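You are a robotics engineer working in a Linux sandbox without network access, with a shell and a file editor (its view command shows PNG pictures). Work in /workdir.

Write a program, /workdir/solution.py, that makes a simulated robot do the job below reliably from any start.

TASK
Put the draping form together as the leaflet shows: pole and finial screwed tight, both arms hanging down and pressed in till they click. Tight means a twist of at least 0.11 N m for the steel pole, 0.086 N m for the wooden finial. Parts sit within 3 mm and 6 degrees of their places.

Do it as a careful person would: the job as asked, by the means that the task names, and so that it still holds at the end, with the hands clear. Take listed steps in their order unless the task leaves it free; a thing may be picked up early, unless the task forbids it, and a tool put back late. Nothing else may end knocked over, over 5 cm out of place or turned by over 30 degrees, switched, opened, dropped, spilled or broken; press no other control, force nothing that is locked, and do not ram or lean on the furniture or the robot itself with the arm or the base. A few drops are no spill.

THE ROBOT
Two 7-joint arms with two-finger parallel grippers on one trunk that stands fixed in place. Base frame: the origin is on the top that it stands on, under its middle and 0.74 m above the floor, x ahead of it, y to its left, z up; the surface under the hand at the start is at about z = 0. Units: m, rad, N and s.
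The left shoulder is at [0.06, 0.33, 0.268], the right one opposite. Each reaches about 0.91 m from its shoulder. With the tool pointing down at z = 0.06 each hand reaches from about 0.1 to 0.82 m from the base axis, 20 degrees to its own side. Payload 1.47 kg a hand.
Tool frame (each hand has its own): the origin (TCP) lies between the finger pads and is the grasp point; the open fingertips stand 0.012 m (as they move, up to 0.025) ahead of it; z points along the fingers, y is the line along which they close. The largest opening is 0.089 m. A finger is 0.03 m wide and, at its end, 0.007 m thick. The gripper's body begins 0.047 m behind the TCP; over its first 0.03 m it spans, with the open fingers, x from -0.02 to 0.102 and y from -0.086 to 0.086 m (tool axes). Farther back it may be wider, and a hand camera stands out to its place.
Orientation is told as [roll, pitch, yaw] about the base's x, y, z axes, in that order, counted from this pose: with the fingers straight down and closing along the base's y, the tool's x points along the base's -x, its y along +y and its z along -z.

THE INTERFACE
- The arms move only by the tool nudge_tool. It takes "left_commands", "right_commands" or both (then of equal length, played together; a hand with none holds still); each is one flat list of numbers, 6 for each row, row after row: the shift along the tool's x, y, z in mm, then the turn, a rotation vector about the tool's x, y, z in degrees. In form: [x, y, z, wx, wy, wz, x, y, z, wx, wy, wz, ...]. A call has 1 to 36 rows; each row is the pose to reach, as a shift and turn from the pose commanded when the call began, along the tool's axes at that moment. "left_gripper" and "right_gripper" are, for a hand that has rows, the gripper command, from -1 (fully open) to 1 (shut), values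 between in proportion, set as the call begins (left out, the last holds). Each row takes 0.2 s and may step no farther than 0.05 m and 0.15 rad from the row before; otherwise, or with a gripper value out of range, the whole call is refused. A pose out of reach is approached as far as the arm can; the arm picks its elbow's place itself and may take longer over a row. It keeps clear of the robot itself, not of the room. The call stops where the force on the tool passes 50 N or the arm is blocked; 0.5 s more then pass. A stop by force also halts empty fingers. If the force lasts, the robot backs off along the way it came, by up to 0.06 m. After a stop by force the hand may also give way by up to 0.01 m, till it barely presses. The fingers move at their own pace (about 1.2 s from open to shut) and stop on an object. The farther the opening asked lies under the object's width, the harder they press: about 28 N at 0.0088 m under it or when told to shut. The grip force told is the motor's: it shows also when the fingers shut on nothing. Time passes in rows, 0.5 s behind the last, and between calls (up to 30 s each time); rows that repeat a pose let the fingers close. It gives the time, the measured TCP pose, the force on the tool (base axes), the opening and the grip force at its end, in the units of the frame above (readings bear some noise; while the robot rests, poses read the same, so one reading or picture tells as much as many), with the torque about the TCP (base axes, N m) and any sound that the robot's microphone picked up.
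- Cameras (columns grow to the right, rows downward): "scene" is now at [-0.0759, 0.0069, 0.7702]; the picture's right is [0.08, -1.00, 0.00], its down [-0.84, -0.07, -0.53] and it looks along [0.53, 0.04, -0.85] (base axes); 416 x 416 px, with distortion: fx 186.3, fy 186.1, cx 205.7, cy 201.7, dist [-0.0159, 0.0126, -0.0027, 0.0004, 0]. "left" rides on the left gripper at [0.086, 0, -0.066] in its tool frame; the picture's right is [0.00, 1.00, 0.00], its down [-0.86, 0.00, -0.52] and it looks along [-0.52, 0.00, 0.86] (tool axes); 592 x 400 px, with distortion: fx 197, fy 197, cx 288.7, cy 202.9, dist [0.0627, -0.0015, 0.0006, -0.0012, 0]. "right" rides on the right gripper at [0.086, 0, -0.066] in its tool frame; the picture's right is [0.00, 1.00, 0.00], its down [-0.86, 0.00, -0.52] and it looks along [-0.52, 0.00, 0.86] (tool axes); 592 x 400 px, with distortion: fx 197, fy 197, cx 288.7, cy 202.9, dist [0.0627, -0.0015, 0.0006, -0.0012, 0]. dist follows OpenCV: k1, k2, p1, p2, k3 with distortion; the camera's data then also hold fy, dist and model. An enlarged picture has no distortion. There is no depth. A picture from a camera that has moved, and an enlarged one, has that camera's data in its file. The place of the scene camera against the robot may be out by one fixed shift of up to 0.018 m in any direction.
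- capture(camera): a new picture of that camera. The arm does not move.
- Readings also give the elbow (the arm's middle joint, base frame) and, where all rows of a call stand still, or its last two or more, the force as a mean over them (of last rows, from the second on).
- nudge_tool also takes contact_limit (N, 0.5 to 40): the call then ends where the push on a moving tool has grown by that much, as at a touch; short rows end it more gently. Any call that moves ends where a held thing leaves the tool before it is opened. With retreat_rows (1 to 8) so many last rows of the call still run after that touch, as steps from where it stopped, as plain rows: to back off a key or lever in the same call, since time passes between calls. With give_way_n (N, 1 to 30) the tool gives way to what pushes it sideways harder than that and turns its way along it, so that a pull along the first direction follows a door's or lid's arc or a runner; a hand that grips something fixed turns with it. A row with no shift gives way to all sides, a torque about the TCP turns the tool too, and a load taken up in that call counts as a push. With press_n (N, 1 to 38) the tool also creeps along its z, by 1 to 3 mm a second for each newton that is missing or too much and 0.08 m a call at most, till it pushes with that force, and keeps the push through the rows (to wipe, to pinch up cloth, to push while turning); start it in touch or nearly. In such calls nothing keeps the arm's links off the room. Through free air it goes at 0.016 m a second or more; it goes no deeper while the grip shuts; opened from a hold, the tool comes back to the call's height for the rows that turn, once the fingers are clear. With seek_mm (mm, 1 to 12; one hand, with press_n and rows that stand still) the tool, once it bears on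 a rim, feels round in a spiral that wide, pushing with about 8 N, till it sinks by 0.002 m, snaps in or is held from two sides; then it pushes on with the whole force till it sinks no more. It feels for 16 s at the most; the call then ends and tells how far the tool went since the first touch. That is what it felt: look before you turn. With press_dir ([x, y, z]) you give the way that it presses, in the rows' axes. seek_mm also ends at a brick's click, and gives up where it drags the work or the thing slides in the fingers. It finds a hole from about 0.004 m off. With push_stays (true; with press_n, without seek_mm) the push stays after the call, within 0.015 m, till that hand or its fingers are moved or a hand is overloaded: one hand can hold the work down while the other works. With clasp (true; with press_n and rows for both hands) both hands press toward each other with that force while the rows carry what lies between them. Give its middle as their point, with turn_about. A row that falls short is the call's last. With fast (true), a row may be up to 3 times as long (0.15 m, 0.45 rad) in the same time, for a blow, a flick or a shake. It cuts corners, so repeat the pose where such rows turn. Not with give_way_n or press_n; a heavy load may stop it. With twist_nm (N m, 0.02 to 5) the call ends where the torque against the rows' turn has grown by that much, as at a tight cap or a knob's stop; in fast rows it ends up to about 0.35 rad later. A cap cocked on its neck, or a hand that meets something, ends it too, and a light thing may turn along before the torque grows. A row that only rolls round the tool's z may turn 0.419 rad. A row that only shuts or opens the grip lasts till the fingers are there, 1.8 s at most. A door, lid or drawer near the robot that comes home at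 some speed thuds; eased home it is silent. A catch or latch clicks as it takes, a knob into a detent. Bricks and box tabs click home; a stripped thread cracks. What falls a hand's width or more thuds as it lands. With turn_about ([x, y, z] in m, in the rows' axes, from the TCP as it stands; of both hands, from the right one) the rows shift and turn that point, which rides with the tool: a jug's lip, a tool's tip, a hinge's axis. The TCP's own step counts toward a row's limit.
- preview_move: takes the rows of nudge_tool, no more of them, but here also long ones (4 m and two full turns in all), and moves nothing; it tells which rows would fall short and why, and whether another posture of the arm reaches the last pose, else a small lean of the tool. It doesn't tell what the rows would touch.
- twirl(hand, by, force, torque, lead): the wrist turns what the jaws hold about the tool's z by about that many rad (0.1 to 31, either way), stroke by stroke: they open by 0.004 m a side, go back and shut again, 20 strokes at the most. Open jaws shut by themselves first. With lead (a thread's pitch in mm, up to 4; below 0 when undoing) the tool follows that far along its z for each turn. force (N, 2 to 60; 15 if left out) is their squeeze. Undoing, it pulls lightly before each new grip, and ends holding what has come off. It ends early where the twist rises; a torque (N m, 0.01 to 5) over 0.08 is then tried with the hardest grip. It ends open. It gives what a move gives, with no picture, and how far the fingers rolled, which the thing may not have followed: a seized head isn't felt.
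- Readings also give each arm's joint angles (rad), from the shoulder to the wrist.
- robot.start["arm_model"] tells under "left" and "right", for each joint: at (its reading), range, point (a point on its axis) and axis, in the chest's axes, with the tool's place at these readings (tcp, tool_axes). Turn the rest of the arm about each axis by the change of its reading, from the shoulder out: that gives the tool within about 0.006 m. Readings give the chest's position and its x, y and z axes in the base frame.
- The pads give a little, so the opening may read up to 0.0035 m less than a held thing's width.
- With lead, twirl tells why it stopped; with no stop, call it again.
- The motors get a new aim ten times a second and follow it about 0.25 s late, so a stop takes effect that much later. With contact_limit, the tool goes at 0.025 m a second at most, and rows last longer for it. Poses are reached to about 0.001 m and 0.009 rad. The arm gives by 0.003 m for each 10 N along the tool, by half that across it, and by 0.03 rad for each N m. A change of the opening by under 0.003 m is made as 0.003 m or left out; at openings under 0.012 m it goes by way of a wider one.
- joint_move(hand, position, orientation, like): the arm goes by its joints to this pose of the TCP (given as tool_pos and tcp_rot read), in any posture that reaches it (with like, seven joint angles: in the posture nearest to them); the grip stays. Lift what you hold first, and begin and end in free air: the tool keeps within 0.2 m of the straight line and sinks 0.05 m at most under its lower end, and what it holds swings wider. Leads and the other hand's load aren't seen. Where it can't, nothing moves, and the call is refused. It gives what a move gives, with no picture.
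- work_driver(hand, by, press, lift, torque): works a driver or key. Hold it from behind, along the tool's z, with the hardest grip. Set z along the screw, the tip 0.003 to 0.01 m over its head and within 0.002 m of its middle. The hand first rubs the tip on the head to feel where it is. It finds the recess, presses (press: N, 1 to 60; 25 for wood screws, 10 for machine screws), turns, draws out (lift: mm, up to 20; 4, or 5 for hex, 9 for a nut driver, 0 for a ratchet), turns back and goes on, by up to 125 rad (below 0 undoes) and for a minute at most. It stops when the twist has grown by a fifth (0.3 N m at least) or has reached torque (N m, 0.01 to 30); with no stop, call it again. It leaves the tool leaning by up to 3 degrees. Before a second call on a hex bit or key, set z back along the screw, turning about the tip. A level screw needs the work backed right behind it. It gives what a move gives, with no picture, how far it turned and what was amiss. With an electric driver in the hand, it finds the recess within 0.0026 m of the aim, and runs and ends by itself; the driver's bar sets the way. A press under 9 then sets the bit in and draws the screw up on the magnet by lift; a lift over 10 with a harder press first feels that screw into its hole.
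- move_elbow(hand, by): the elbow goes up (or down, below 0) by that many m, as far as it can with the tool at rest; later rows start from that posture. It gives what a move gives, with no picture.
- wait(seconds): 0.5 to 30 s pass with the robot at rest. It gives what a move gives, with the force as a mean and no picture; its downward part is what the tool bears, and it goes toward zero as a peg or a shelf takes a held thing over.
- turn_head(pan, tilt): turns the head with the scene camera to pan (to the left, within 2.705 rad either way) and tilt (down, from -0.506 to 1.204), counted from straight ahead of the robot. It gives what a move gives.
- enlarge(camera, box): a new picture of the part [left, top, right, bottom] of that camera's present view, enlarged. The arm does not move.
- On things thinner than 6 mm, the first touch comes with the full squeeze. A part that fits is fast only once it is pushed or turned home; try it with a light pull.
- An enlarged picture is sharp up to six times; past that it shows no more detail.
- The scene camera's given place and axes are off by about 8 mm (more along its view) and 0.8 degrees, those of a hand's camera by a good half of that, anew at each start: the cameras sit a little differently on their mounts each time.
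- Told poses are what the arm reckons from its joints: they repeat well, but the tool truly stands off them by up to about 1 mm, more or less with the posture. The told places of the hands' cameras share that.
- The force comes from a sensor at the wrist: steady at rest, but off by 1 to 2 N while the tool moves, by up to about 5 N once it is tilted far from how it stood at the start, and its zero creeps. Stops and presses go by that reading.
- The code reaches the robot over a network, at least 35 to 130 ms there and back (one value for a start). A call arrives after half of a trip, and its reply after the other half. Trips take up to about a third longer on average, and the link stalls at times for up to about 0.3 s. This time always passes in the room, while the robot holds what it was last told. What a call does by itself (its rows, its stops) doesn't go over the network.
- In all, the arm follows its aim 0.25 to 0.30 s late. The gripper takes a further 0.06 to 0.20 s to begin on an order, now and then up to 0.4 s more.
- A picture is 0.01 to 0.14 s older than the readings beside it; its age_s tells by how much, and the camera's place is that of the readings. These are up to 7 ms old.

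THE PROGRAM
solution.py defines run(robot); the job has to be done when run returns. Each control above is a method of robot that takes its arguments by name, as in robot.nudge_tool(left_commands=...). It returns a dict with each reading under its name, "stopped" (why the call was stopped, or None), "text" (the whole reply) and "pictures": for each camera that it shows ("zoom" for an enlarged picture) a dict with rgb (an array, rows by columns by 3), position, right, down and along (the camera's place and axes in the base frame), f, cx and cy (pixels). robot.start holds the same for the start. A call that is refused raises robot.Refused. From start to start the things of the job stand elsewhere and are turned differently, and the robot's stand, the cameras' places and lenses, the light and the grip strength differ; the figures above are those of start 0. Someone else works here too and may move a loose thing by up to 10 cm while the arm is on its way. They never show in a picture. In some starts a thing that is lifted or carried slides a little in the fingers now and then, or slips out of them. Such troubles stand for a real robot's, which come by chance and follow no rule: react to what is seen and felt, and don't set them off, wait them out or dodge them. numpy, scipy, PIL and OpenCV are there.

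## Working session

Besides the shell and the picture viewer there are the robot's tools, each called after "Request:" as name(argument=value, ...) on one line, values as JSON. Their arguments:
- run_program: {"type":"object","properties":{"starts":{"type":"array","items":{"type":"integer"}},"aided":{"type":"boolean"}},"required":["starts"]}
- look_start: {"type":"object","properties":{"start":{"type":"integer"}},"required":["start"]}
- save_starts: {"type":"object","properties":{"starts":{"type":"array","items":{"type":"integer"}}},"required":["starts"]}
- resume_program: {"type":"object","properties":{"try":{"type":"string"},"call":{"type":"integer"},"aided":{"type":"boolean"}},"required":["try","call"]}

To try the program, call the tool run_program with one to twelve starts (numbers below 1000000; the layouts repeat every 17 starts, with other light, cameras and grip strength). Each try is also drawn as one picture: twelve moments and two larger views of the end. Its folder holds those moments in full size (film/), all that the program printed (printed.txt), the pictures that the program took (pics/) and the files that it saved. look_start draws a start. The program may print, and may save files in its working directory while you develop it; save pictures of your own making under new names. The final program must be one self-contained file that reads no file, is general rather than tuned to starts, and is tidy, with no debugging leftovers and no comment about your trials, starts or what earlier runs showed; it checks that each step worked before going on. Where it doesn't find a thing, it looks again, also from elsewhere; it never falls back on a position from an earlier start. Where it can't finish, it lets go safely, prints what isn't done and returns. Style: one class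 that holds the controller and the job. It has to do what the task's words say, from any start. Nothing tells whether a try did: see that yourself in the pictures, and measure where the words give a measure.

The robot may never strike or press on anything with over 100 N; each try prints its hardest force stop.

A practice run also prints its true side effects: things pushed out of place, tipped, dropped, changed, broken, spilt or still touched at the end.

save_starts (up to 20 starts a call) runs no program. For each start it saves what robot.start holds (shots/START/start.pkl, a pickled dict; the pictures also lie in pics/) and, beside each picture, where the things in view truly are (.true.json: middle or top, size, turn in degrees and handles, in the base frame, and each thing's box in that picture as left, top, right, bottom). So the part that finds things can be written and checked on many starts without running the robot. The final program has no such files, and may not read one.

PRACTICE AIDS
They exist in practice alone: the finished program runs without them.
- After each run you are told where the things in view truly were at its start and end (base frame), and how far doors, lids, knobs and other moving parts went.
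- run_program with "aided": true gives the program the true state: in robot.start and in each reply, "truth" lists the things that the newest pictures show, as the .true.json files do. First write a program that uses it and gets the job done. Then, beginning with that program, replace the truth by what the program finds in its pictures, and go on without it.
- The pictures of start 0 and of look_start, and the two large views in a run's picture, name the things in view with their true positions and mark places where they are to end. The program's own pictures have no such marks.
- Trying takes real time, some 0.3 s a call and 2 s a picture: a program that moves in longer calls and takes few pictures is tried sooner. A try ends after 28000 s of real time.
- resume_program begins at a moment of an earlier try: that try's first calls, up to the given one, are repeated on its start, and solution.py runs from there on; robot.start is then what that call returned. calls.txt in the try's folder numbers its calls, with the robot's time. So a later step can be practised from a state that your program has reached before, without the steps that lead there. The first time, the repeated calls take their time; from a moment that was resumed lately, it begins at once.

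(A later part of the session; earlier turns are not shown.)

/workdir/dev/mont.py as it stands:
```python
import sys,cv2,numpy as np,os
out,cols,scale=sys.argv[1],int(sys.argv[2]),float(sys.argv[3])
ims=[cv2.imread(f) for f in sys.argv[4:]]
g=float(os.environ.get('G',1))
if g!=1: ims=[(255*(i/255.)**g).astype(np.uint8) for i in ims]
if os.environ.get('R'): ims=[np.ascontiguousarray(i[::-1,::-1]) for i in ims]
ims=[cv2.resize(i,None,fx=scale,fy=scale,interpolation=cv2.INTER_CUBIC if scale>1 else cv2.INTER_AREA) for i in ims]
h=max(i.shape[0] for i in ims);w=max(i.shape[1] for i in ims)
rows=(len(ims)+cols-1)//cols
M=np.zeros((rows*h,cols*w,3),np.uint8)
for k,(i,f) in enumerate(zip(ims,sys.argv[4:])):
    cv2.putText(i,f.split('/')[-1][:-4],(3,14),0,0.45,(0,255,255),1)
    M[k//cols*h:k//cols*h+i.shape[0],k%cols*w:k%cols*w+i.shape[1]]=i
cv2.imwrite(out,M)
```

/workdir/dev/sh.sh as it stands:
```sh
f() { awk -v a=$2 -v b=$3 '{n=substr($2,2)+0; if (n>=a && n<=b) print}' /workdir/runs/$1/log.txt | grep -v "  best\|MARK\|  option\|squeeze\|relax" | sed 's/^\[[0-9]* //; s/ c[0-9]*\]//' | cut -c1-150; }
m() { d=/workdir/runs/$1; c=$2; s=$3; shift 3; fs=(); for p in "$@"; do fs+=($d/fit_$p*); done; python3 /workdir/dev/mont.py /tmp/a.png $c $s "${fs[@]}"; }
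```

```bash
cd /workdir; cat src/20_robot.py
```

```text
    # ---- Talking to the robot ----

    def call(self, control, **arguments):
        reply = getattr(self.robot, control)(**arguments)
        self.now.update({key: value for key, value in reply.items() if key != 'pictures'})
        for hand, load in self.held.items():
            if load is not None and self.opening(hand) < 0.6 * self.girths[hand]:
                self.held[hand], self.aims[hand] = None, self.tool(hand)
                self.things[load[0]] = self.fallen(load[0], self.tool(hand) @ load[1])
                self.dropped.add(load[0])
                raise Setback(f'the {load[0]} slipped out of the fingers')
        return reply

    def tool(self, hand):
        rotation = np.eye(4)
        rotation[:3, :3] = Rotation.from_euler('xyz', self.now[hand + '_tcp_rot']).as_matrix()
        return shift(self.now[hand + '_tool_pos']) @ rotation @ FINGERS_DOWN

    def joints(self, hand):
        return np.array(self.now[hand + '_joint angles'], float)

    def opening(self, hand):
        return self.now[hand + '_grip_width']

    def force(self, hand):
        return np.array(self.now[hand + '_force'], float)

    def nudge(self, hand, rows, **options):
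        """Plays rows, given as poses in the tool's present frame, and keeps track of where the arm is aimed."""
        numbers = [np.r_[row[:3, 3] / MM, rotation_vector(row) / DEG] for row in rows]
        reply = self.call('nudge_tool', **{hand + '_commands': np.ravel(numbers).tolist()}, **options)
        self.aim_at(hand, self.aims[hand] @ rows[-1])
        if reply['stopped'] or 'press_n' in options:
            self.aims[hand][:3, 3] = self.tool(hand)[:3, 3]
        return reply

    def aim_at(self, hand, pose):
        error = inverse(pose) @ self.tool(hand)
        near = np.linalg.norm(error[:3, 3]) < 0.03 and np.linalg.norm(rotation_vector(error)) < 0.025
        self.aims[hand] = pose.copy() if near else self.tool(hand)
        if np.linalg.norm(error[:3, 3]) > 0.004:
            self.aims[hand][:3, 3] = self.tool(hand)[:3, 3]

    def glide(self, hand, goal, step=0.02, rest=0, **options):
        """Moves the tool straight to a pose; the reply tells whether something stopped it."""
        way = inverse(self.aims[hand]) @ goal
        count = int(np.ceil(max(np.linalg.norm(way[:3, 3]) / step, np.linalg.norm(rotation_vector(way)) / 0.1, 1)))
        rows = [blend(np.eye(4), way, min(index / count, 1)) for index in range(1, count + rest + 1)]
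        while True:
            reply = self.nudge(hand, rows[:36], **options)
            if len(rows) <= 36 or reply['stopped']:
                return reply
            rows = [inverse(rows[35]) @ row for row in rows[36:]]

    def slide(self, hand, offset, **options):
        """Shifts the tool by an offset in the base frame."""
        return self.glide(hand, shift(offset) @ self.aims[hand], **options)

    def slide_both(self, offsets):
        """Shifts both tools at once, each by a small offset in the base frame."""
        reply = self.call('nudge_tool', **{
            hand + '_commands': np.r_[offset @ self.aims[hand][:3, :3] / MM, 0, 0, 0].tolist() * 2
            for hand, offset in offsets.items()})
        for hand, offset in offsets.items():
            self.aims[hand] = shift(offset) @ self.aims[hand]
        return reply

    def rest(self, hand):
        return self.nudge(hand, [np.eye(4)] * 2)

    def steer(self, hand, point, target, slack=0.5 * MM):
        """Brings a point that rides with the tool onto a target, as nearly as the friction in the joints allows."""
        for share in (1, 0.8, 0.6):
            error = target - place(self.tool(hand), point)
            if np.linalg.norm(error) < slack:
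                break
            self.slide(hand, share * error, step=0.01, rest=1)

    def set_opening(self, hand, width):
        command = float(np.clip(1 - 2 * width / FULL_OPENING, -1, 1))
        return self.nudge(hand, [np.eye(4)], **{hand + '_gripper': command})

    # ---- Kinematics ----

    def read_arm(self, hand):
        """The arm's joints as twists about its stretched posture."""
        model = self.now['arm_model'][hand]
        chest = shift(self.now['chest position'])
        chest[:3, :3] = np.array(self.now['chest axes']).T
        tool = shift(model['tcp'])
        tool[:3, :3] = Rotation.from_matrix(np.array(model['tool_axes']).T).as_matrix()
        undo, points, axes, twists = chest, [], [], []
        for point, axis, angle in zip(model['point'], unit(model['axis']), model['at']):
            points.append(place(undo, point))
            axes.append(undo[:3, :3] @ axis)
            undo = undo @ shift(point) @ turn(-angle * axis) @ inverse(shift(point))
            twist = np.zeros((4, 4))
            twist[:3, :3] = np.cross(np.eye(3), axes[-1])
            twist[:3, 3] = np.cross(points[-1], axes[-1])
            twists.append(twist)
        mirror = np.array([1, 1 if hand == 'right' else -1, 1])
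        limits = np.array(model['range'])
        limits[1, 0] = max(limits[1, 0], -1.3)
        return SimpleNamespace(points=np.array(points), axes=np.array(axes), twists=np.array(twists),
                               tool=undo @ tool, limits=limits,
                               balls=points[0] + ARM_BALLS[:, 1:4] * mirror)

    def links(self, hand, postures):
        """For each posture, how each link has moved from the stretched one; the last entry is the tool's pose."""
        arm = self.arms[hand]
        poses = np.empty((len(postures), 9, 4, 4))
        poses[:, 0] = np.eye(4)
        for joint, twist in enumerate(arm.twists):
            angle = postures[:, joint, None, None]
            poses[:, joint + 1] = poses[:, joint] @ (
                np.eye(4) + np.sin(angle) * twist + (1 - np.cos(angle)) * (twist @ twist))
        poses[:, 8] = poses[:, 7] @ arm.tool
        return poses

    def solve(self, hand, goals, postures, rounds):
        """Moves each posture to its goal; gives the postures, which of them arrived and how freely they move."""
        arm = self.arms[hand]
        postures, busy = postures.copy(), np.arange(len(postures))
        freedom = np.zeros(len(postures))
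        for _ in range(rounds):
            poses = self.links(hand, postures[busy])
            tool = poses[:, 8]
            error = np.c_[goals[busy, :3, 3] - tool[:, :3, 3],
                          0.25 * rotation_vector(goals[busy, :3, :3] @ tool[:, :3, :3].transpose(0, 2, 1))]
            axes = np.einsum('njab,jb->nja', poses[:, :7, :3, :3], arm.axes)
            points = np.einsum('njab,jb->nja', poses[:, :7, :3, :3], arm.points) + poses[:, :7, :3, 3]
            jacobian = np.concatenate([np.cross(axes, tool[:, None, :3, 3] - points), 0.25 * axes], axis=2)
            square = jacobian.transpose(0, 2, 1) @ jacobian
            done = np.linalg.norm(error, axis=1) < 3e-4
            if done.any():
                freedom[busy[done]] = np.sqrt(np.maximum(np.linalg.eigvalsh(square[done])[:, 0], 1e-12))
            busy = busy[~done]
            if not len(busy):
                break
            step = (jacobian[~done] @ np.linalg.solve(square[~done] + 4e-4 * np.eye(6), error[~done, :, None]))[..., 0]
            step *= np.minimum(1, 0.5 / np.abs(step).max(axis=1, keepdims=True))
            postures[busy] = np.clip(postures[busy] + step, arm.limits[:, 0] + 0.2, arm.limits[:, 1] - 0.2)
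        return postures, freedom > 0, freedom

    def seeds(self, hand, goals, count):
        """Starting postures for each goal: the present one, the last one planned, and random ones with the elbow up."""
        arm = self.arms[hand]
        wrist = goals[:, :3, 3] - 0.25 * goals[:, :3, 2] - arm.points[0]
        seeds = self.random.uniform((-.9, -.8, -.9, .8, -2.8, -1.2, -2.8), (.9, .8, .9, 2.6, 2.8, 2.6, 2.8),
                                    (len(goals), count, 7))
        seeds[:, :, 0] += np.arctan2(wrist[:, 1], wrist[:, 0])[:, None] * arm.axes[0, 2]
        seeds[:, 0], seeds[:, 1] = self.joints(hand), self.hints[hand]
        return seeds

    # ---- Keeping clear ----

    def hand_balls(self, opening, load=None):
        """Balls round the gripper in the tool frame, and which of them are meant to touch the work."""
        half, tip = opening / 2, fingertip_reach(opening)
        body = [ball for side in (-1, 1) for ball in (
            (0, side * (half + .009), tip - .05, .015), (0, side * (half * .5 + .022), -.046, .016),
            (0, side * (half * .72 + .044), -.05 - half * .3, .012))]
        fingers = [(x, side * (half + y), tip - z, radius) for side in (-1, 1) for x in (-.008, .008)
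                   for y, z, radius in ((.004, .007, .007), (.007, .019, .009), (.007, .033, .009))]
        if load is not None:
            name, grip = load
            balls = np.array(self.kind(name).balls, float)
            fingers += np.c_[place(grip, balls[:, :3]), balls[:, 3]].tolist()
        balls = np.vstack([HAND_BALLS, body, fingers])
        return balls, np.arange(len(balls)) >= len(balls) - len(fingers)

    def arm_balls(self, hand, postures, hand_balls):
        """Centres and radii of all balls of an arm, and the link of each."""
        link = np.r_[ARM_BALLS[:, 0].astype(int), np.full(len(hand_balls), 8)]
        poses = self.links(hand, postures)[:, link]
        local = np.vstack([self.arms[hand].balls, hand_balls[:, :3]])
        centres = np.einsum('nsab,sb->nsa', poses[..., :3, :3], local) + poses[..., :3, 3]
        return centres, np.r_[ARM_BALLS[:, 4], hand_balls[:, 3]], link

    def standing_balls(self, hand, posture=None, balls=None):
        """Centres and radii of an arm's balls, with its load, as it stands now or in the given posture."""
        posture = self.joints(hand) if posture is None else posture
        balls = self.hand_balls(self.opening(hand), self.held[hand])[0] if balls is None else balls
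        centres, radii, _ = self.arm_balls(hand, posture[None], balls)
        return centres[0], radii

    def scenery(self, things=None):
        """All solids as arrays, the table last, with the name of the thing that each belongs to."""
        solids = [('room', solid) for solid in POST + self.walls]
        if self.lost:
            height = max(self.kind(name).points[:, 2].max() for name in self.lost) + 0.016
            solids += [('unseen', box((.25, -.9, 0), (.9, .9, height))), ('unseen', box((.05, -.11, 0), (.9, .11, height)))]
        for name, pose in {**self.things, **(things or {})}.items():
            if pose is not None:
                solids += [(name, (pose @ local, half, rounding)) for local, half, rounding in self.kind(name).solids]
        solids.append(('table', box((-2, -2, -1), (2, 2, 0))))
        return SimpleNamespace(names=np.array([name for name, _ in solids]),
                               inward=np.array([inverse(solid[0])[:3] for _, solid in solids], np.float32),
                               halves=np.array([solid[1] for _, solid in solids], np.float32),
                               roundings=np.array([solid[2] for _, solid in solids], np.float32))

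    @staticmethod
    def distances(points, scenery):
        """The distance of each point from each solid, below zero inside."""
        flat = np.asarray(points, np.float32).reshape(-1, 3)
        x, y, z = (np.abs(flat @ scenery.inward[:, axis, :3].T + scenery.inward[:, axis, 3]) - scenery.halves[:, axis]
                   for axis in range(3))
        side = np.sqrt(np.maximum(x, 0) ** 2 + np.maximum(y, 0) ** 2) + np.minimum(np.maximum(x, y), 0)
        side -= scenery.roundings
        outside = np.sqrt(np.maximum(side, 0) ** 2 + np.maximum(z, 0) ** 2)
        return (outside + np.minimum(np.maximum(side, z), 0)).reshape(*np.shape(points)[:-1], -1)

    def situation(self, hand, opening=None, load='as now', touching=(), things=None, other='as now'):
        """What a hand has to keep clear of. Its fingers and load may touch the things named in touching.

        Other gives the balls of the other arm; None stands for as much of it as cannot get out of the way."""
        load = self.held[hand] if isinstance(load, str) else load
        balls, working = self.hand_balls(self.opening(hand) if opening is None else opening, load)
        scenery = self.scenery(things)
        return SimpleNamespace(
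            hand=hand, balls=balls, working=working, scenery=scenery, close=bool(touching),
            allowed=100 * np.outer(working, np.isin(scenery.names, touching)).astype(np.float32),
            other=self.standing_balls(OTHER[hand]) if isinstance(other, str) else other or self.column(OTHER[hand]),
            meeting='hand' in touching, tall=any(name in TOP_HEAVY for name in (*touching[:1], *(load or ())[:1])))

    def column(self, hand):
        """The balls round the part of an arm that stays where it is."""
        return self.arms[hand].balls[:4], ARM_BALLS[:4, 4]

    def hand_room(self, situation, tools):
        """The room that the gripper alone has to spare at each of these poses; the other arm's links get a wide berth."""
        balls, (others, radii), margin = situation.balls, situation.other, 0.002 if situation.close else 0.02
        centres = np.einsum('nab,sb->nsa', tools[:, :3, :3], balls[:, :3]) + tools[:, None, :3, 3]
        room = (self.distances(centres, situation.scenery) + situation.allowed).min(axis=2) - margin
        gaps = self.gaps(centres, others) - radii - np.where(radii > HAND_BALLS[:, 3].max(), 0.029, margin + 0.004)
        room = np.minimum(room, gaps.min(axis=2) + 100 * situation.working * situation.meeting)
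        return (room - balls[:, 3]).min(axis=1)

    @staticmethod
    def gaps(first, second):
        square = (first ** 2).sum(-1)[..., None] + (second ** 2).sum(-1)[..., None, :]
        return np.sqrt(np.maximum(square - 2 * first @ np.swapaxes(second, -1, -2), 0))

    def room(self, situation, postures):
        """The room that the whole arm has to spare in each posture, beyond its safety margins."""
        if len(postures) > 200:
            return np.concatenate([self.room(situation, postures[start:start + 200])
                                   for start in range(0, len(postures), 200)])
        centres, radii, link = self.arm_balls(situation.hand, postures, situation.balls)
        moving = np.flatnonzero((link >= 2) & (link < 8))
        room = self.distances(centres[:, moving], situation.scenery).min(axis=2) - 0.02
        gaps = self.gaps(centres[:, moving], situation.other[0]) - situation.other[1]
        room = np.minimum(room, gaps.min(axis=2) - 0.025)
        room = (room - radii[moving]).min(axis=1)
        inner = np.flatnonzero(link <= 5)
        apart = (link[:, None] - link[inner] >= 3) & ((link[:, None] > 5) | (link[inner] <= 1) | (link[:, None] == 5))
        margin = 0.02 + (link[:, None] == 8) * np.array([.009, .009, 0, 0, 0, -.015])[link[inner]]
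        own = self.gaps(centres, centres[:, inner]) - radii[:, None] - radii[inner] - margin
        tools = self.links(situation.hand, postures)[:, 8]
        return np.minimum.reduce([room, own[:, apart].min(axis=1), self.hand_room(situation, tools)])

    # ---- Planning ----

    def rate(self, hand, tracks, situations, tries=14):
        """Finds the best posture for each track, a row of tool poses with one situation for each.

        Gives the postures at the first pose and their costs, which are infinite where no posture can follow."""
        tracks = np.array(tracks)
        best, costs = np.zeros((max(len(tracks), 1), 7)), np.full(max(len(tracks), 1), np.inf)
        if not len(tracks):
            return best, costs
        rooms = np.min([self.hand_room(situation, tracks[:, index]) for index, situation in enumerate(situations)], 0)
        owner = np.flatnonzero(rooms > 0)
        if not len(owner):
            return best, costs
        tries = max(tries, 3 * tries // len(owner))
        postures, owner = self.seeds(hand, tracks[owner, 0], tries).reshape(-1, 7), np.repeat(owner, tries)
        first, worst = None, np.zeros(len(owner))
        limits = self.arms[hand].limits
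        for index, situation in enumerate(situations):
            moved, fine, freedom = self.solve(hand, tracks[owner, index], postures, 15 if index else 40)
            if index:
                fine &= np.abs(moved - postures).max(axis=1) < 0.9
            room = np.full(len(owner), -1.0)
            if fine.any():
                room[fine] = self.room(situation, moved[fine])
            slack = np.minimum(moved - limits[:, 0], limits[:, 1] - moved).min(axis=1)
            worst = np.maximum(worst, 2 * np.maximum(1 - room / 0.03, 0) ** 2 + 6 * np.maximum(0.6 - slack, 0)
                               + 60 * np.maximum(0.07 - freedom, 0) + np.maximum(np.abs(moved[:, 2]) - 1, 0)
                               + 1.5 * (moved[:, 5] < 0))
            keep = (room > 0) & (freedom > 0.02) & ~(situation.tall & (moved[:, 5] < 0.3))
            first = (moved if first is None else first)[keep]
            postures, owner, worst = moved[keep], owner[keep], worst[keep]
            if not len(owner):
                return best, costs
        total = worst + 0.15 * np.abs(first - self.joints(hand)) @ (1.5, 1.5, 1.5, 1, 1, 1, 0.5)
        for posture in self.shunned[hand]:
            total += 1.5 * (np.abs(postures - posture)[:, :6].max(axis=1) < 0.5)
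        for index in np.argsort(-total):
            best[owner[index]], costs[owner[index]] = first[index], total[index]
        return best, costs

    def lean(self, hand, postures):
        """For each posture, the turn that would bring a load upright that must not swing in the fingers."""
        if self.held[hand] is None or self.held[hand][0] not in TOP_HEAVY or self.load_pose(hand)[2, 2] < 0.9:
            return np.zeros((len(postures), 3))
        up = self.links(hand, postures)[:, 8, :3, :3] @ self.held[hand][1][:3, 2]
        return unit(np.cross(up, Z)) * np.arccos(np.clip(up[:, 2:], -1, 1))

    def levelled(self, hand, postures):
        """The nearest postures in which such a load hangs upright."""
        lean = self.lean(hand, postures)
        if not lean.any():
            return postures
        tools = self.links(hand, postures)[:, 8]
        tools[:, :3, :3] = Rotation.from_rotvec(lean).as_matrix() @ tools[:, :3, :3]
        return self.solve(hand, tools, postures, 6)[0]

    def find_path(self, situation, start, goal):
        """A free way through joint space, as a short list of postures; empty if there is none."""
        weights = np.array([0.7, 0.7, 0.55, 0.55, 0.35, 0.35, 0.15])
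        ends = np.minimum(self.room(situation, np.array([start, goal])), 0) - 1e-4
        limits = self.arms[situation.hand].limits + (0.2, -0.2)

        def free_part(first, second):
            count = int(np.linalg.norm((second - first) * weights) / 0.015) + 2
            postures = self.levelled(situation.hand, first + np.linspace(0, 1, count)[1:, None] * (second - first))
            least = sum(end * (np.linalg.norm((postures - posture) * weights, axis=1) < 0.12)
                        for end, posture in zip(ends, (start, goal)))
            blocked = np.flatnonzero((self.room(situation, postures) < least)
                                     | (np.abs(np.diff(postures, axis=0, prepend=[first])).max(axis=1) > 0.5)
                                     | (np.linalg.norm(self.lean(situation.hand, postures), axis=1) > 0.1))
            return postures[:max(blocked[0] - 1, 0)] if len(blocked) else postures, not len(blocked)

        def trace(tree, index):
            return [] if index < 0 else trace(tree, tree[index][1]) + [tree[index][0]]

        def grow(tree, target, longest):
            lengths = np.linalg.norm((np.array([node for node, _ in tree]) - target) * weights, axis=1)
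            near = int(lengths.argmin())
            share = min(1, longest / max(lengths[near], 1e-9))
            postures, whole = free_part(tree[near][0], tree[near][0] + share * (target - tree[near][0]))
            if len(postures):
                tree.append((postures[-1], near))
            return len(postures) > 0, whole and share == 1

        if free_part(start, goal)[1]:
            return [start, goal]
        trees = [(start, -1)], [(goal, -1)]
        for attempt in range(500):
            target = start + self.random.uniform() * (goal - start) + self.random.normal(0, 0.5 + attempt / 200, 7)
            tree, opposite = trees[attempt % 2], trees[1 - attempt % 2]
            if grow(tree, np.clip(target, *limits.T), 0.35)[0] and grow(opposite, tree[-1][0], 9)[1]:
                break
        else:
            return []
        path = trace(trees[0], len(trees[0]) - 1) + trace(trees[1], len(trees[1]) - 1)[::-1][1:]
        for _ in range(2):
            inner = [first + share * (second - first) for first, second in zip(path, path[1:]) for share in (0, 1 / 3, 2 / 3)]
            dense = [path[0], *self.levelled(situation.hand, np.array(inner[1:])), path[-1]]
            path, index = [dense[0]], 0
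            while index < len(dense) - 1:
                index = next((far for far in range(len(dense) - 1, index + 1, -1)
                              if free_part(dense[index], dense[far])[1]), index + 1)
                path.append(dense[index])
            path.reverse()
        return path

    def legs(self, hand, first, second):
        """Splits a joint move until the tool stays near the straight line, and its load upright, in each piece."""
        postures = first + np.linspace(0, 1, 13)[:, None] * (second - first)
        points = self.links(hand, postures)[:, 8, :3, 3]
        stray = np.linalg.norm(points - np.linspace(points[0], points[-1], 13), axis=1).max()
        sink = min(points[0, 2], points[-1, 2]) - points[:, 2].min()
        lean = np.linalg.norm(self.lean(hand, postures), axis=1)
        span = np.abs(second - first).max()
        if span < 0.15 or (stray < 0.1 and sink < 0.025 and span < 1.6 and lean.max() < max(lean[0], lean[-1]) + 0.05):
            return [second]
        middle = self.levelled(hand, postures[6:7])[0]
        return self.legs(hand, first, middle) + self.legs(hand, middle, second)

    def travel(self, hand, posture, goal=None):
        """Takes the arm round all obstacles to a posture; tells whether it got there."""
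        for berth, insist in ((0.015, False), (0.04, False), (0.015, True), (0, True), (0, True)):
            situation = self.situation(hand)
            situation.scenery.roundings += berth
            path = self.find_path(situation, self.joints(hand), posture)
            stops = [stop for first, second in zip(path, path[1:]) for stop in self.legs(hand, first, second)]
            if stops and all(self.swing(hand, stop, goal if stop is stops[-1] else None, insist) for stop in stops):
                return True
        return False

    def swing(self, hand, posture, pose, insist):
        """One joint move; tells whether the arm ended as planned. If it is refused, insisting makes it in short rows."""
        pose = self.links(hand, posture[None])[0, 8] if pose is None else pose
        try:
            reply = self.call('joint_move', hand=hand, position=pose[:3, 3].tolist(), like=posture.tolist(),
                              orientation=roll_pitch_yaw(pose @ FINGERS_DOWN))
        except self.robot.Refused:
            self.note('REFUSED', insist, self.joints(hand), posture)
            stops = np.linspace(self.joints(hand), posture, int(np.abs(posture - self.joints(hand)).max() / 0.15) + 2)[1:]
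            return insist and all(self.arrived(hand, stop, self.glide(hand, tool, step=0.03))
                                  for stop, tool in zip(stops, [*self.links(hand, stops)[:-1, 8], pose]))
        self.aim_at(hand, pose)
        return self.arrived(hand, posture, reply)

    def arrived(self, hand, posture, reply):
        """Whether a move through free air has left the whole arm where it was planned to be."""
        self.berths[hand] = self.aims[hand].copy()
        planned, reached = (self.standing_balls(hand, angles)[0] for angles in (posture, None))
        self.note(*(('STRAYED', reply['stopped'], posture, self.joints(hand)) * bool(reply['stopped'] or np.abs(planned - reached).max() > 0.03)))
        if reply['stopped']:
            raise Setback(f'the {hand} arm was stopped on its way')
        return np.abs(planned - reached).max() < 0.03

    def go_to_best(self, hand, tracks, situations, penalties=0):
        """Travels to the first pose of the cheapest track that can be reached and gives its index, or None."""
        postures, costs = self.rate(hand, tracks, situations, 14 if len(tracks) > 60 else 28)
        costs = costs + penalties
        self.note('  best', hand, len(costs), np.isfinite(costs).sum(), costs.min(), postures[costs.argmin()])
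        for index in np.argsort(costs)[:5]:
            if np.isfinite(costs[index]) and self.travel(hand, postures[index], tracks[index][0]):
                return index
        return None

    def track_balls(self, hand, tracks, situations, penalties=0, tries=28):
        """The cost of following the cheapest of the tracks, and the balls of the arm all along it."""
        postures, costs = self.rate(hand, tracks, situations, tries)
        best = np.argmin(costs + penalties)
        if not np.isfinite(costs[best]):
            return np.inf, self.column(hand)
        self.hints[hand] = postures[best]
        postures = self.solve(hand, np.array(tracks[best]), np.tile(postures[best], (len(situations), 1)), 30)[0]
        centres, radii, _ = self.arm_balls(hand, postures, situations[-1].balls)
        return (costs + penalties)[best], (centres.reshape(-1, 3), np.tile(radii, len(postures)))

    def approach(self, hand, tracks, situations, penalties=0):
        """Like go_to_best, after the other hand has made way."""
        for situation in situations:
            situation.other = self.column(OTHER[hand])
        cost, balls = self.track_balls(hand, tracks, situations, penalties)
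        if not np.isfinite(cost):
            return None
        self.park(OTHER[hand], balls)
        for situation in situations:
            situation.other = self.standing_balls(OTHER[hand])
        return self.go_to_best(hand, tracks, situations, penalties)
```

```bash
cd /workdir; source dev/sh.sh; m 045_start98 3 0.6 0895_264 0903_267_0 0903_267_1 0909 0923 0972_280_0 0972_280_1 0978 0992; python3 -c "
from PIL import Image; print(Image.open('/tmp/a.png').size)"
```

```text
(1065, 717)
```

View /tmp/a.png

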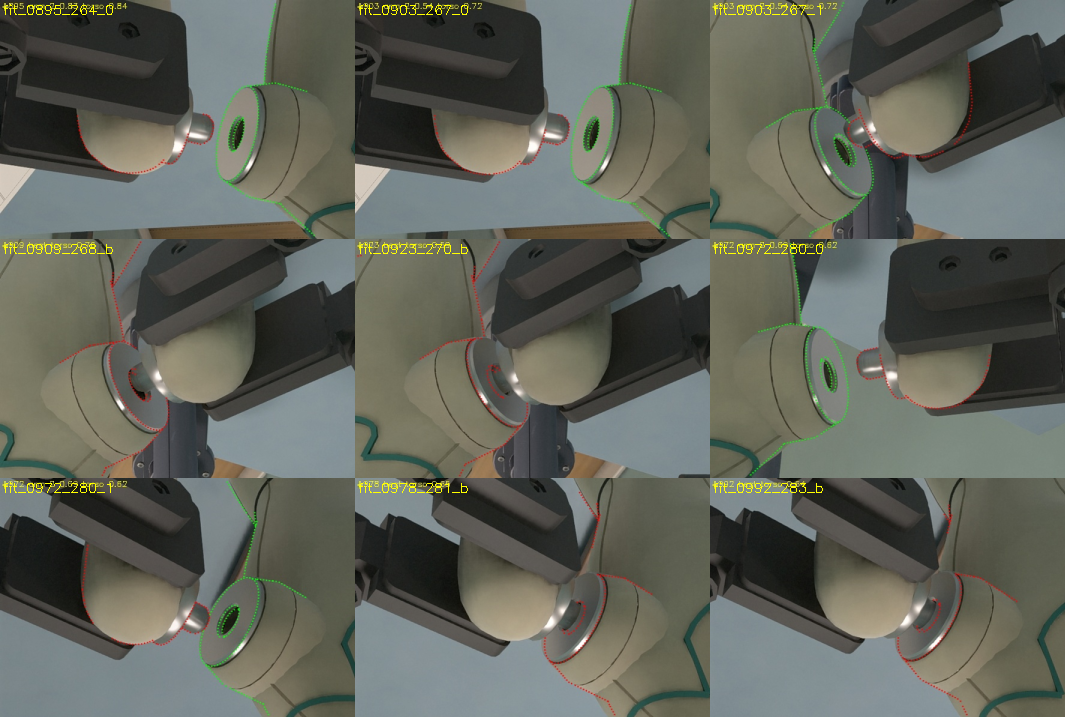

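```bash
cd /workdir; for r in runs/03[3-9]_* runs/04*; do grep -h "entered\|pressed" $r/log.txt 2>/dev/null | sed "s/^/$(basename $r) /" | sed 's/\[[0-9]* //; s/ c[0-9]*\]//' | cut -c1-130; done
```

```text
034_start81 #798 entered [0 0] [-0.36 -1.03 -3.26] [0.7615 0.5845 0.2083] [-0.1 -0.7 -0.2]
034_start81 #822 pressed True 0.6325
034_start81 #928 entered [0 0] [-0.78 0.94 -3.57] [0.651 0.5133 0.2185] [-0.30 -1.00 -0.70]
034_start81 #955 pressed True 0.8748
034_start82 #627 entered [0 0] [-0.30 -0.28 -4.56] [0.7368 0.5825 0.2368] [-0.6 0.4 0.3]
034_start82 #653 pressed True 0.7404
034_start82 #754 entered [0 0] [0.10 0.28 -3.90] [0.8208 0.4808 0.6071] [-0.3 0.7 0.4]
034_start82 #776 pressed True 0.4328
034_start83 #592 entered [0 0] [-0.14 0.32 -3.30] [0.7741 0.6122 0.2925] [-0.70 -1.10 -0.80]
034_start83 #617 pressed True 0.7631
034_start83 #712 entered [0 0] [-0.16 -0.01 -3.44] [0.7475 0.5047 0.2538] [-0.7 -0.4 -0.6]
034_start83 #735 pressed True 0.3363
034_start84 #762 entered [0 0] [0.25 -2.44 -6.31] [0.69 0.7009 0.2655] [-1.70 1.70 0.70]
034_start84 #784 pressed True -0.07892
034_start84 #889 entered [0 0] [-0.48 -0.17 -3.71] [0.7508 0.4674 0.2897] [-1.40 1.50 1.80]
034_start84 #913 pressed True 0.2903
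034_start86 #1009 entered [0 0] [-1.02 -1.32 -3.91] [0.5964 0.5253 0.2318] [0.90 -0.70 -1.10]
034_start86 #1033 pressed True 0.6987
034_start86 #1132 entered [0 0] [-0.68 -0.99 -3.72] [0.7121 0.5507 0.1987] [0.90 -1.00 -0.70]
034_start86 #1153 pressed True 0.8007
034_start91 #780 entered [0 0] [0.08 -0.35 -8.13] [0.7668 0.6315 0.3636] [0.80 -0.20 -1.40]
034_start91 #784 entered [0.00 2.00] [-0.26 1.02 -8.23] [0.7327 0.5324 0.4018] [0.60 0.10 -1.60]
034_start91 #788 entered [0.00 -2.00] [0.25 -2.57 -8.37] [0.7238 0.5679 0.3472] [0.70 0.20 -1.40]
034_start91 #795 entered [2.00 0.00] [1.89 -0.18 -8.49] [0.7369 0.5434 0.3895] [0.70 0.00 -1.20]
034_start91 #802 entered [-2.00 0.00] [-2.21 -0.03 -8.35] [0.7124 0.5002 0.3896] [0.70 0.00 -1.70]
034_start91 #847 entered [0 0] [0.42 -1.33 -6.83] [0.7164 0.5913 0.3892] [0.30 -0.20 -1.20]
034_start91 #851 entered [0.00 2.00] [-0.22 1.88 -6.99] [0.742 0.4688 0.3253] [0.80 0.10 -1.50]
034_start91 #858 entered [0.00 -2.00] [-0.80 -2.13 -6.63] [0.7268 0.5934 0.3286] [0.50 0.00 -1.50]
034_start91 #888 pressed False 0.08357
034_start91 #1002 entered [0 0] [0.21 -1.21 -3.44] [0.6927 0.5861 0.3357] [0.90 0.70 1.00]
034_start91 #1042 pressed False -7.683
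034_start91 #1085 entered [0 0] [0.48 -0.28 -4.85] [0.6698 0.6425 0.1894] [1.30 0.90 1.40]
034_start91 #1124 pressed False -4.732
034_start91 #1232 entered [0 0] [0.27 -0.86 -3.01] [0.7971 0.4805 0.2579] [-0.50 0.20 -1.50]
034_start91 #1257 pressed True -0.287
036_start91 #769 entered [0 0] [-0.65 0.92 -4.12] [0.6476 0.4784 0.2542] [-0.20 0.20 -1.10]
036_start91 #795 pressed True -1.146
036_start91 #938 entered [0 0] [-0.38 -0.54 -4.53] [0.691 0.4349 0.349] [1.80 0.80 0.60]
036_start91 #959 pressed True -0.5211
037_start108 #670 entered [0 0] [-0.10 -0.51 -3.07] [0.7487 0.6603 0.2787] [-1.00 -0.70 -0.70]
037_start108 #689 pressed True 1.303
037_start108 #791 entered [0 0] [0.23 -0.01 -3.07] [0.7642 0.5591 0.3169] [-3.00 -2.80 -1.80]
037_start108 #816 pressed True 0.131
037_start85 #659 entered [0 0] [0.49 -1.46 -3.96] [0.6224 0.6667 0.303] [-0.6 0.6 0]
037_start85 #681 pressed True 0.2022
037_start85 #774 entered [0 0] [-0.62 -0.98 -2.95] [0.7905 0.6691 0.2941] [-0.50 1.00 0.20]
037_start85 #794 pressed True 0.5334
037_start88 #697 entered [0 0] [-0.64 -0.24 -4.88] [0.6419 0.521 0.3596] [-0.70 -0.20 -1.10]
037_start88 #723 pressed True 0.4497
037_start88 #823 entered [0 0] [0.42 0.46 -3.38] [0.5807 0.4104 0.3033] [-0.5 0.1 -0.2]
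037_start88 #847 pressed True 1.257
037_start89 #657 entered [0 0] [-0.02 0.02 -10.34] [0.7624 0.6473 0.2262] [0 0 -0.4]
037_start89 #664 entered [0.00 2.00] [-0.18 1.82 -10.50] [0.7124 0.613 0.2086] [0.10 0.50 -1.40]
037_start89 #671 entered [0.00 -2.00] [0.71 -0.30 -7.37] [0.7074 0.5766 0.2166] [0.3 0.1 0.4]
037_start89 #678 entered [2.00 0.00] [1.60 0.52 -4.41] [0.7243 0.5924 0.25] [-0.30 -0.30 -2.10]
037_start89 #705 pressed True 0.5931
037_start89 #810 entered [0 0] [-0.71 -0.60 -3.55] [0.654 0.5389 0.1625] [0 0.2 -0.6]
037_start89 #837 pressed True 0.7639
037_start90 #664 entered [0 0] [-0.56 0.65 -3.54] [0.6543 0.5472 0.2454] [1.10 0.30 -1.70]
037_start90 #685 pressed True 0.1328
037_start90 #792 entered [0 0] [-0.46 0.07 -5.70] [0.7187 0.6473 0.5515] [1.90 0.80 -0.20]
037_start90 #817 pressed True 1.346
037_start94 #617 entered [0 0] [-0.52 0.21 -4.95] [0.6355 0.6838 0.2075] [-0.60 0.60 -1.60]
037_start94 #643 pressed True -0.9544
037_start94 #783 entered [0 0] [-0.54 -1.49 -3.47] [0.7137 0.5134 0.2575] [-0.70 0.40 -1.40]
037_start94 #806 pressed True -0.4239
041_start87 #642 entered [0 0] [-0.47 0.32 -3.59] [0.7132 0.6301 0.335] [2.10 1.50 2.90]
041_start87 #668 pressed True 0.07808
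041_start87 #765 entered [0 0] [-0.19 -0.04 -2.85] [0.704 0.5651 0.273] [1.90 1.50 2.50]
041_start87 #792 pressed True -0.523
041_start92 #595 entered [0 0] [-0.72 -0.66 -3.47] [0.6534 0.4701 0.1662] [-0.5 0.6 -0.7]
041_start92 #622 pressed True 0.6932
041_start92 #729 entered [0 0] [-0.75 3.05 -4.19] [0.5427 0.437 0.2088] [-0.6 0.3 -0.7]
041_start92 #751 pressed True 0.4913
041_start93 #606 entered [0 0] [0.32 -0.04 -4.39] [0.6188 0.6265 0.2412] [-0.30 0.40 -1.30]
041_start93 #634 pressed True 0.04068
041_start93 #736 entered [0 0] [-0.33 -0.64 -3.63] [0.6911 0.6549 0.169] [-0.5 -0.1 -0.3]
041_start93 #760 pressed True 0.007965
041_start96 #673 entered [0 0] [-0.34 -0.33 -2.83] [0.7657 0.3363 0.2353] [-2.30 1.50 0.90]
041_start96 #697 pressed True 0.6767
041_start96 #811 entered [0 0] [-0.41 -0.31 -3.96] [0.5806 0.5735 0.2062] [-2.60 1.40 1.30]
041_start96 #832 pressed True 0.2975
041_start97 #593 entered [0 0] [-0.67 0.17 -4.63] [0.702 0.5797 0.2591] [-0.70 3.50 -2.20]
041_start97 #616 pressed True 0.9326
041_start97 #715 entered [0 0] [-0.03 -0.05 -4.75] [0.6774 0.6867 0.2667] [-0.1 -0.5 0.3]
041_start97 #737 pressed True 0.2787
044_start95 #725 entered [0 0] [-0.40 -0.25 -4.89] [0.7645 0.7378 0.282] [0 0 -0.3]
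044_start95 #748 pressed True 0.5102
044_start95 #843 entered [0 0] [-0.08 -0.01 -3.18] [0.7205 0.5927 0.1794] [0 0.2 0.1]
044_start95 #866 pressed True 0.7705
045_start100 #757 entered [0 0] [0.25 -0.64 -3.42] [0.7831 0.616 0.2402] [-0.1 0.2 -0.4]
045_start100 #781 pressed True 0.3307
045_start100 #904 entered [0 0] [-0.13 -0.67 -3.93] [0.7839 0.6055 0.214] [-0.1 0 -0.4]
045_start100 #930 pressed True 0.8093
045_start101 #655 entered [0 0] [-1.12 0.80 -3.40] [0.707 0.5935 0.1817] [-0.40 0.20 2.10]
045_start101 #682 pressed True -0.4164
045_start101 #777 entered [0 0] [-0.51 -0.23 -7.71] [0.8264 0.5996 0.2975] [0.3 0.5 0.5]
045_start101 #784 entered [0.00 2.00] [-0.49 0.51 -8.03] [0.6512 0.6687 0.2713] [0.3 0.5 -0.6]
045_start101 #791 entered [0.00 -2.00] [-0.49 -1.08 -5.89] [0.8064 0.6768 0.3767] [0.2 0.3 -0.4]
045_start101 #815 pressed True 1.611
045_start103 #743 entered [0 0] [-0.91 -1.02 -3.14] [0.703 0.37 0.2795] [0.2 0.6 -0.6]
045_start103 #767 pressed True 0.2124
045_start103 #874 entered [0 0] [-0.37 -0.84 -3.01] [0.6416 0.4418 0.2435] [-0.2 0.6 -0.3]
045_start103 #902 pressed True 0.5758
045_start112 #714 entered [0 0] [0.12 0.19 -3.19] [0.7653 0.7299 0.3483] [-0.1 0.1 -0.3]
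045_start112 #734 pressed True 0.5855
045_start112 #836 entered [0 0] [0.08 -0.07 -3.48] [0.7499 0.6472 0.3378] [0 0.3 -0.3]
045_start112 #858 pressed True 0.3859
045_start98 #759 entered [0 0] [-0.34 -0.36 -7.51] [0.6469 0.7167 0.205] [2.10 -0.80 -1.90]
045_start98 #763 entered [0.00 2.00] [0.07 1.56 -9.87] [0.6951 0.6203 0.183] [2.60 -0.90 -1.10]
045_start98 #770 entered [0.00 -2.00] [0.10 -2.31 -9.06] [0.6783 0.5569 0.2022] [2.20 -1.00 -1.60]
045_start98 #774 entered [2.00 0.00] [1.76 0.08 -9.53] [0.7061 0.5366 0.1785] [2.70 -0.90 -1.10]
045_start98 #781 entered [-2.00 0.00] [-1.42 -0.90 -3.82] [0.7636 0.7625 0.2064] [3.20 -0.90 -0.10]
045_start98 #805 pressed True 0.6116
045_start98 #909 entered [0 0] [-0.23 -0.14 -9.12] [0.7575 0.4872 0.4162] [2.80 0.40 -1.50]
045_start98 #916 entered [0.00 2.00] [-0.03 1.96 -9.71] [0.7422 0.5277 0.2724] [3.20 0.10 -1.20]
045_start98 #923 entered [0.00 -2.00] [-0.26 -1.77 -7.67] [0.5914 0.4464 0.2473] [2.50 0.50 -0.70]
045_start98 #930 entered [2.00 0.00] [1.50 -0.20 -10.61] [0.7009 0.4341 0.2967] [3.00 -0.30 -1.30]
045_start98 #937 entered [-2.00 0.00] [-2.76 -0.18 -10.46] [0.6791 0.2854 0.3415] [3.20 -0.70 -0.80]
045_start98 #978 entered [0 0] [-1.00 0.61 -7.35] [0.6522 0.4733 0.2209] [2.30 0.60 -0.90]
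045_start98 #985 entered [0.00 2.00] [-0.73 1.84 -9.00] [0.6953 0.5516 0.285] [2.20 0.40 -0.90]
045_start98 #992 entered [0.00 -2.00] [-0.29 0.34 -7.59] [0.6428 0.4281 0.2104] [2.70 0.00 -0.90]
045_start98 #999 entered [2.00 0.00] [1.99 0.60 -10.31] [0.6848 0.4833 0.2953] [3.30 -0.30 -0.60]
045_start98 #1006 entered [-2.00 0.00] [-1.83 0.11 -8.57] [0.6577 0.4959 0.2286] [2.60 0.30 0.50]
```

```bash
cd /workdir; awk '{n=substr($2,2)+0; if (n>=762 && n<=790) print}' runs/034_start84/log.txt | cut -c1-140; awk '{n=substr($2,2)+0; if (n>=781 && n<=806) print}' runs/045_start98/log.txt | cut -c1-140;  cat dev/devbase.py | head -120; cat dev/x2.py dev/e8.py
```

```text
[1309 #762 c181] entered [0 0] [0.25 -2.44 -6.31] [0.69 0.7009 0.2655] [-1.70 1.70 0.70]
[1309 #762 c181] MARK arm 1_offered
[1310 #763 c182]   best right 70 42 0.815 [0.45 -0.05 0.05 1.99 1.20 1.93 1.09]
[1314 #766 c183] upper 0.892 174 [1.76 2.93 -0.11] [0.23 0.74 1.96]
[1324 #772 c183] holding 61 None 0.0384 [0.1 -0.5 0]
[1325 #773 c183]   squeeze 2.07 1.274 0.9 0 [0.63 -0.10 -2.07] False
[1326 #774 c183]   squeeze 4.294 3.803 1.8 -0.5222 [0.06 -0.23 -4.29] False
[1327 #775 c183]   squeeze 5.359 4.499 2.7 -0.9127 [0.18 0.33 -5.36] False
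[1328 #776 c183]   squeeze 6.369 4.999 3.6 -1.369 [0.39 -0.34 -6.37] False
[1329 #777 c183]   squeeze 9.104 7.752 4.5 -1.927 [-0.47 1.16 -9.10] False
[1330 #778 c183]   squeeze 11.91 9.888 5.4 -2.412 [-0.63 1.41 -11.91] False
[1331 #779 c183]   squeeze 13.96 11.36 6.3 -2.996 [-0.20 1.53 -13.96] False
[1332 #780 c183]   squeeze 15.42 13.44 7.2 -3.672 [-0.88 1.86 -15.42] False
[1333 #781 c183]   squeeze 15.78 14 8.1 -4.156 [-4.47 1.96 -15.78] True
[1334 #782 c183]   relax 4.659 4.426
[1335 #783 c183]   relax 2.892 2.352
[1336 #784 c183]   relax 0.1763 0.02218
[1336 #784 c183] pressed True -0.07892
[1342 #789 c185] upper 0.9132 241 [-0.4319 -0.3184 -0.0155] [-0.21 0.37 -6.41]
[1342 #790 c185] hangs 0.7681 100 [0.39 4.66 -0.45] [0.2494 -0.1378 -0.3228]
[1342 #790 c185] MARK step10
[1342 #790 c185]   best left 48 48 0.49 [-0.04 -0.65 -0.48 1.69 -0.32 2.03 1.00]
[1464 #781 c224] entered [-2.00 0.00] [-1.42 -0.90 -3.82] [0.7636 0.7625 0.2064] [3.20 -0.90 -0.10]
[1464 #781 c224] MARK arm 1_offered
[1466 #782 c224]   best left 70 50 1.59 [-0.38 -0.65 0.07 2.52 1.15 2.20 1.02]
[1468 #785 c226] upper 0.9336 172 [0.1737 0.7799 -0.1861] [0.26 0.14 -3.64]
[1478 #791 c226] holding 60 0.0384 [0.7 0 0.1]
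[1479 #792 c226]   squeeze 1.125 0.8991 [-0.23 -1.10 -1.13] False
[1480 #793 c226]   squeeze 1.557 1.341 [-0.44 -0.20 -1.56] False
[1481 #794 c226]   squeeze 3.807 2.504 [-0.10 -0.63 -3.81] False
[1482 #795 c226]   squeeze 4.526 3.891 [-0.32 -1.38 -4.53] False
[1483 #796 c226]   squeeze 5.791 4.608 [-0.05 -1.86 -5.79] False
[1484 #797 c226]   squeeze 7.615 6.475 [-0.40 -1.70 -7.62] False
[1485 #798 c226]   squeeze 9.063 7.463 [0.06 -2.09 -9.06] False
[1486 #799 c226]   squeeze 10.76 8.89 [0.22 -1.89 -10.76] False
[1487 #800 c226]   squeeze 10.58 8.89 [0.13 -1.98 -10.58] False
[1488 #801 c226]   squeeze 12.03 9.551 [0.79 -2.15 -12.03] True
[1489 #802 c226]   relax 6.962 3.168
[1490 #803 c226]   relax 4.445 1.595
[1491 #804 c226]   relax 2.479 -0.5867
[1492 #805 c226]   relax 1.745 0.03566
[1492 #805 c226] pressed True 0.6116
import pickle, time, base64, zlib, traceback
np.set_printoptions(precision=4, suppress=True, linewidth=160)
NAMES={'cast iron foot':'foot','ring pincushion':'ring','skirt cage':'cage','linen torso':'torso','neck plate':'plate','steel pole':'pole','wooden finial':'finial','padded arm':'arm','draping form leaflet':'leaflet','peg block':'block'}
LYING_ARM = frame((-.005, -.0764, .0237), (-.499, -.019, .866), (.867, 0, .499))
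def bright(rgb): return np.ascontiguousarray((255*(rgb[:,:,::-1]/255.)**.7).astype(np.uint8))
def draw(j,view,guesses,label='',sc=1):
    im=bright(view.rgb)
    if sc!=1: im=cv2.resize(im,None,fx=sc,fy=sc,interpolation=cv2.INTER_CUBIC)
    P=[inverse(j.eye(view))@(view.tools[g.hand]@g.pose if g.hand else g.pose) for g in guesses]
    B=[place(p,g.skin.triangles) for p,g in zip(P,guesses)]
    for k,(g,p) in enumerate(zip(guesses,P)):
        e,s,n=j.outline(view,g.skin,p,B[:k]+B[k+1:]+j.screens(view,[n for q in guesses for n in q.names]))
        E=g.skin.edges[e]; uv=j.pixels(view.lens,place(p,E[:,0]+s[:,None]*(E[:,1]-E[:,0])))
        for u in (uv+.5)*sc-.5: cv2.circle(im,tuple(np.rint(u*16).astype(int)),10,[(0,0,255),(0,255,0),(255,0,255)][k%3],-1,cv2.LINE_AA,4)
    cv2.putText(im,label,(3,14),0,.45,(0,255,255),1)
    return im
def fmt(x):
    if isinstance(x,np.ndarray): return '['+' '.join('%.4g'%v for v in np.round(x,4).ravel() if 1)+']' if np.abs(x).max()<1.0 else '['+' '.join('%.2f'%v for v in x.ravel())+']'
    if isinstance(x,(float,np.floating)): return '%.4g'%x
    return str(x)
class Dev(DrapingFormJob):
    calls=0; fits=0; saving=True; quiet=False
    def note(self,*w):
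        if not w: return
        line='[%.0f #%d c%.0f] '%(self.now['time_s'],self.calls,time.process_time())+' '.join(fmt(x) for x in w)
        if self.saving: open('log.txt','a').write(line+'\n')
        if not self.quiet: print(line)
    def call(self,control,**a):
        r=super().call(control,**a); self.calls+=1
        if self.saving: open('replies.txt','a').write('#%d %s %s\n%s\n'%(self.calls,control,{k:v for k,v in a.items() if 'commands' not in k},r['text']))
        return r
    def fit(self,views,guesses,*a,**k):
        super().fit(views,guesses,*a,**k)
        if self.saving and not self.searching:
            self.fits+=1
            for i,v in enumerate(views):
                cv2.imwrite('fit_%04d_%03d_%d.jpg'%(self.calls,self.fits,i),draw(self,v,guesses,'#%d '%self.calls+' '.join('%s %.2f'%(g.names[0],g.score) for g in guesses)))
    searching=False
    def best_fit(self,views,guesses,*a,**k):
        s,self.searching=self.searching,True
        try: g=super().best_fit(views,guesses,*a,**k)
        finally: self.searching=s
        if self.saving and not s:
            self.fits+=1; cv2.imwrite('fit_%04d_%03d_b.jpg'%(self.calls,self.fits),draw(self,views[0],[g],'#%d best %s %.2f'%(self.calls,g.names[0],g.score)))
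        return g
    def record(self,v):
        if self.saving:
            w={k:x for k,x in vars(v).items() if k not in('rgb','tints','slopes')}; w['jpg']=cv2.imencode('.jpg',v.rgb,[cv2.IMWRITE_JPEG_QUALITY,96,cv2.IMWRITE_JPEG_SAMPLING_FACTOR,cv2.IMWRITE_JPEG_SAMPLING_FACTOR_444])[1]
            pickle.dump((w,{k:x for k,x in vars(self).items() if k in('things','mounts','held','now','form','table','walls','arms','lost')}),open('rec_%04d.pkl'%self.calls,'wb'))
        return v
    def zoom(self,*a,**k): return self.record(super().zoom(*a,**k))
    def panorama(self,*a,**k): return self.record(super().panorama(*a,**k))
    def search(self,view,name,*a,**k):
        self.searching=True
        try: G=super().search(view,name,*a,**k)
        finally: self.searching=False
        if self.saving:
            self.fits+=1; cv2.imwrite('fit_%04d_%03d_s.jpg'%(self.calls,self.fits),draw(self,view,G[:1],'#%d search %s '%(self.calls,name)+' '.join('%.2f'%g.merit for g in G[:4])))
        return G
    def confirmed(self,view,name):
        self.searching=True
        try: return super().confirmed(view,name)
        finally: self.searching=False
    def mark(self,tag):
        self.note('MARK',tag)
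        if self.saving: pickle.dump({k:v for k,v in vars(self).items() if k not in('robot','overviews','until')},open('state_%s.pkl'%tag,'wb'))
        if tag==self.until: raise StopIteration
    until=None
    def part(self,first,last=None):
        self.quiet=True; self.until='step%s'%last
        try: self.work(first)
        except StopIteration: print('reached',self.until)
        except Exception: self.note(traceback.format_exc()); print(traceback.format_exc()[-900:])
    @classmethod
    def restore(cls,robot,blob):
        j=cls.__new__(cls); j.dropped=set(); j.girths=dict(left=.005,right=.005); vars(j).update(pickle.loads(zlib.decompress(base64.b64decode(blob)))); j.robot=robot; j.overviews={}
        j.now.update({k:v for k,v in robot.start.items() if k!='pictures'}); return j
    def load_truth(self):
        k=0
        for t in self.now['truth']:
            n=NAMES[t['name']]
            if n=='arm': k+=1; n='arm %d'%k
            z=t['foot_top_z'][0] if n=='pole' else t['centre'][2] if n=='finial' else 0
            self.things[n]=shift(t['centre'][0],t['centre'][1],z)@turn(Z*t['yaw']*DEG)@(LYING_ARM if n[:3]=='arm' else np.eye(4))
        L=self.things['leaflet']
        self.walls=[box((-2,.13,0),(2,1,2),L),box((.9,-2,0),(2,2,2),L)]
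    def from_truth(self,name):
        self.capture('scene')
        t=[t for t in self.now['truth'] if NAMES[t['name']]==name][0]
        self.things[name]=shift(t['centre'][0],t['centre'][1],0)@turn(Z*t['yaw']*DEG)
        if name=='finial':
            c=np.array(t['centre']); h='left' if c[1]>self.things['foot'][1,3] else 'right'; self.park(OTHER[h])
            vs=[self.look_at(h,c,.035,self.lookouts(c,[.2],[60*DEG,75*DEG],AROUND),[name])]; G=[]; s=self.saving; self.saving=False
            for a in AROUND[::2]:
                T=self.resting(name,turn(Z*a)@turn(Y*t['tilt']*DEG),c); G.append(self.guess(name,T,(4,4,.5,3,3,15),pivot=shift(c))); self.fit(vs,G[-1:],(30,20,14,8,4,2.5))
            self.saving=s; g=max(G,key=lambda g:g.score); self.note('finial',g.score,g.pose[:3,2]); self.things[name]=g.pose
def run(robot):
    j=Dev.restore(robot,STATE); j.part(10,11)
def run(robot):
    j=Dev(robot); j.quiet=True
    try: j.work()
    except Exception: j.note(traceback.format_exc()); print(traceback.format_exc()[-900:]); j.mark('crash')
```

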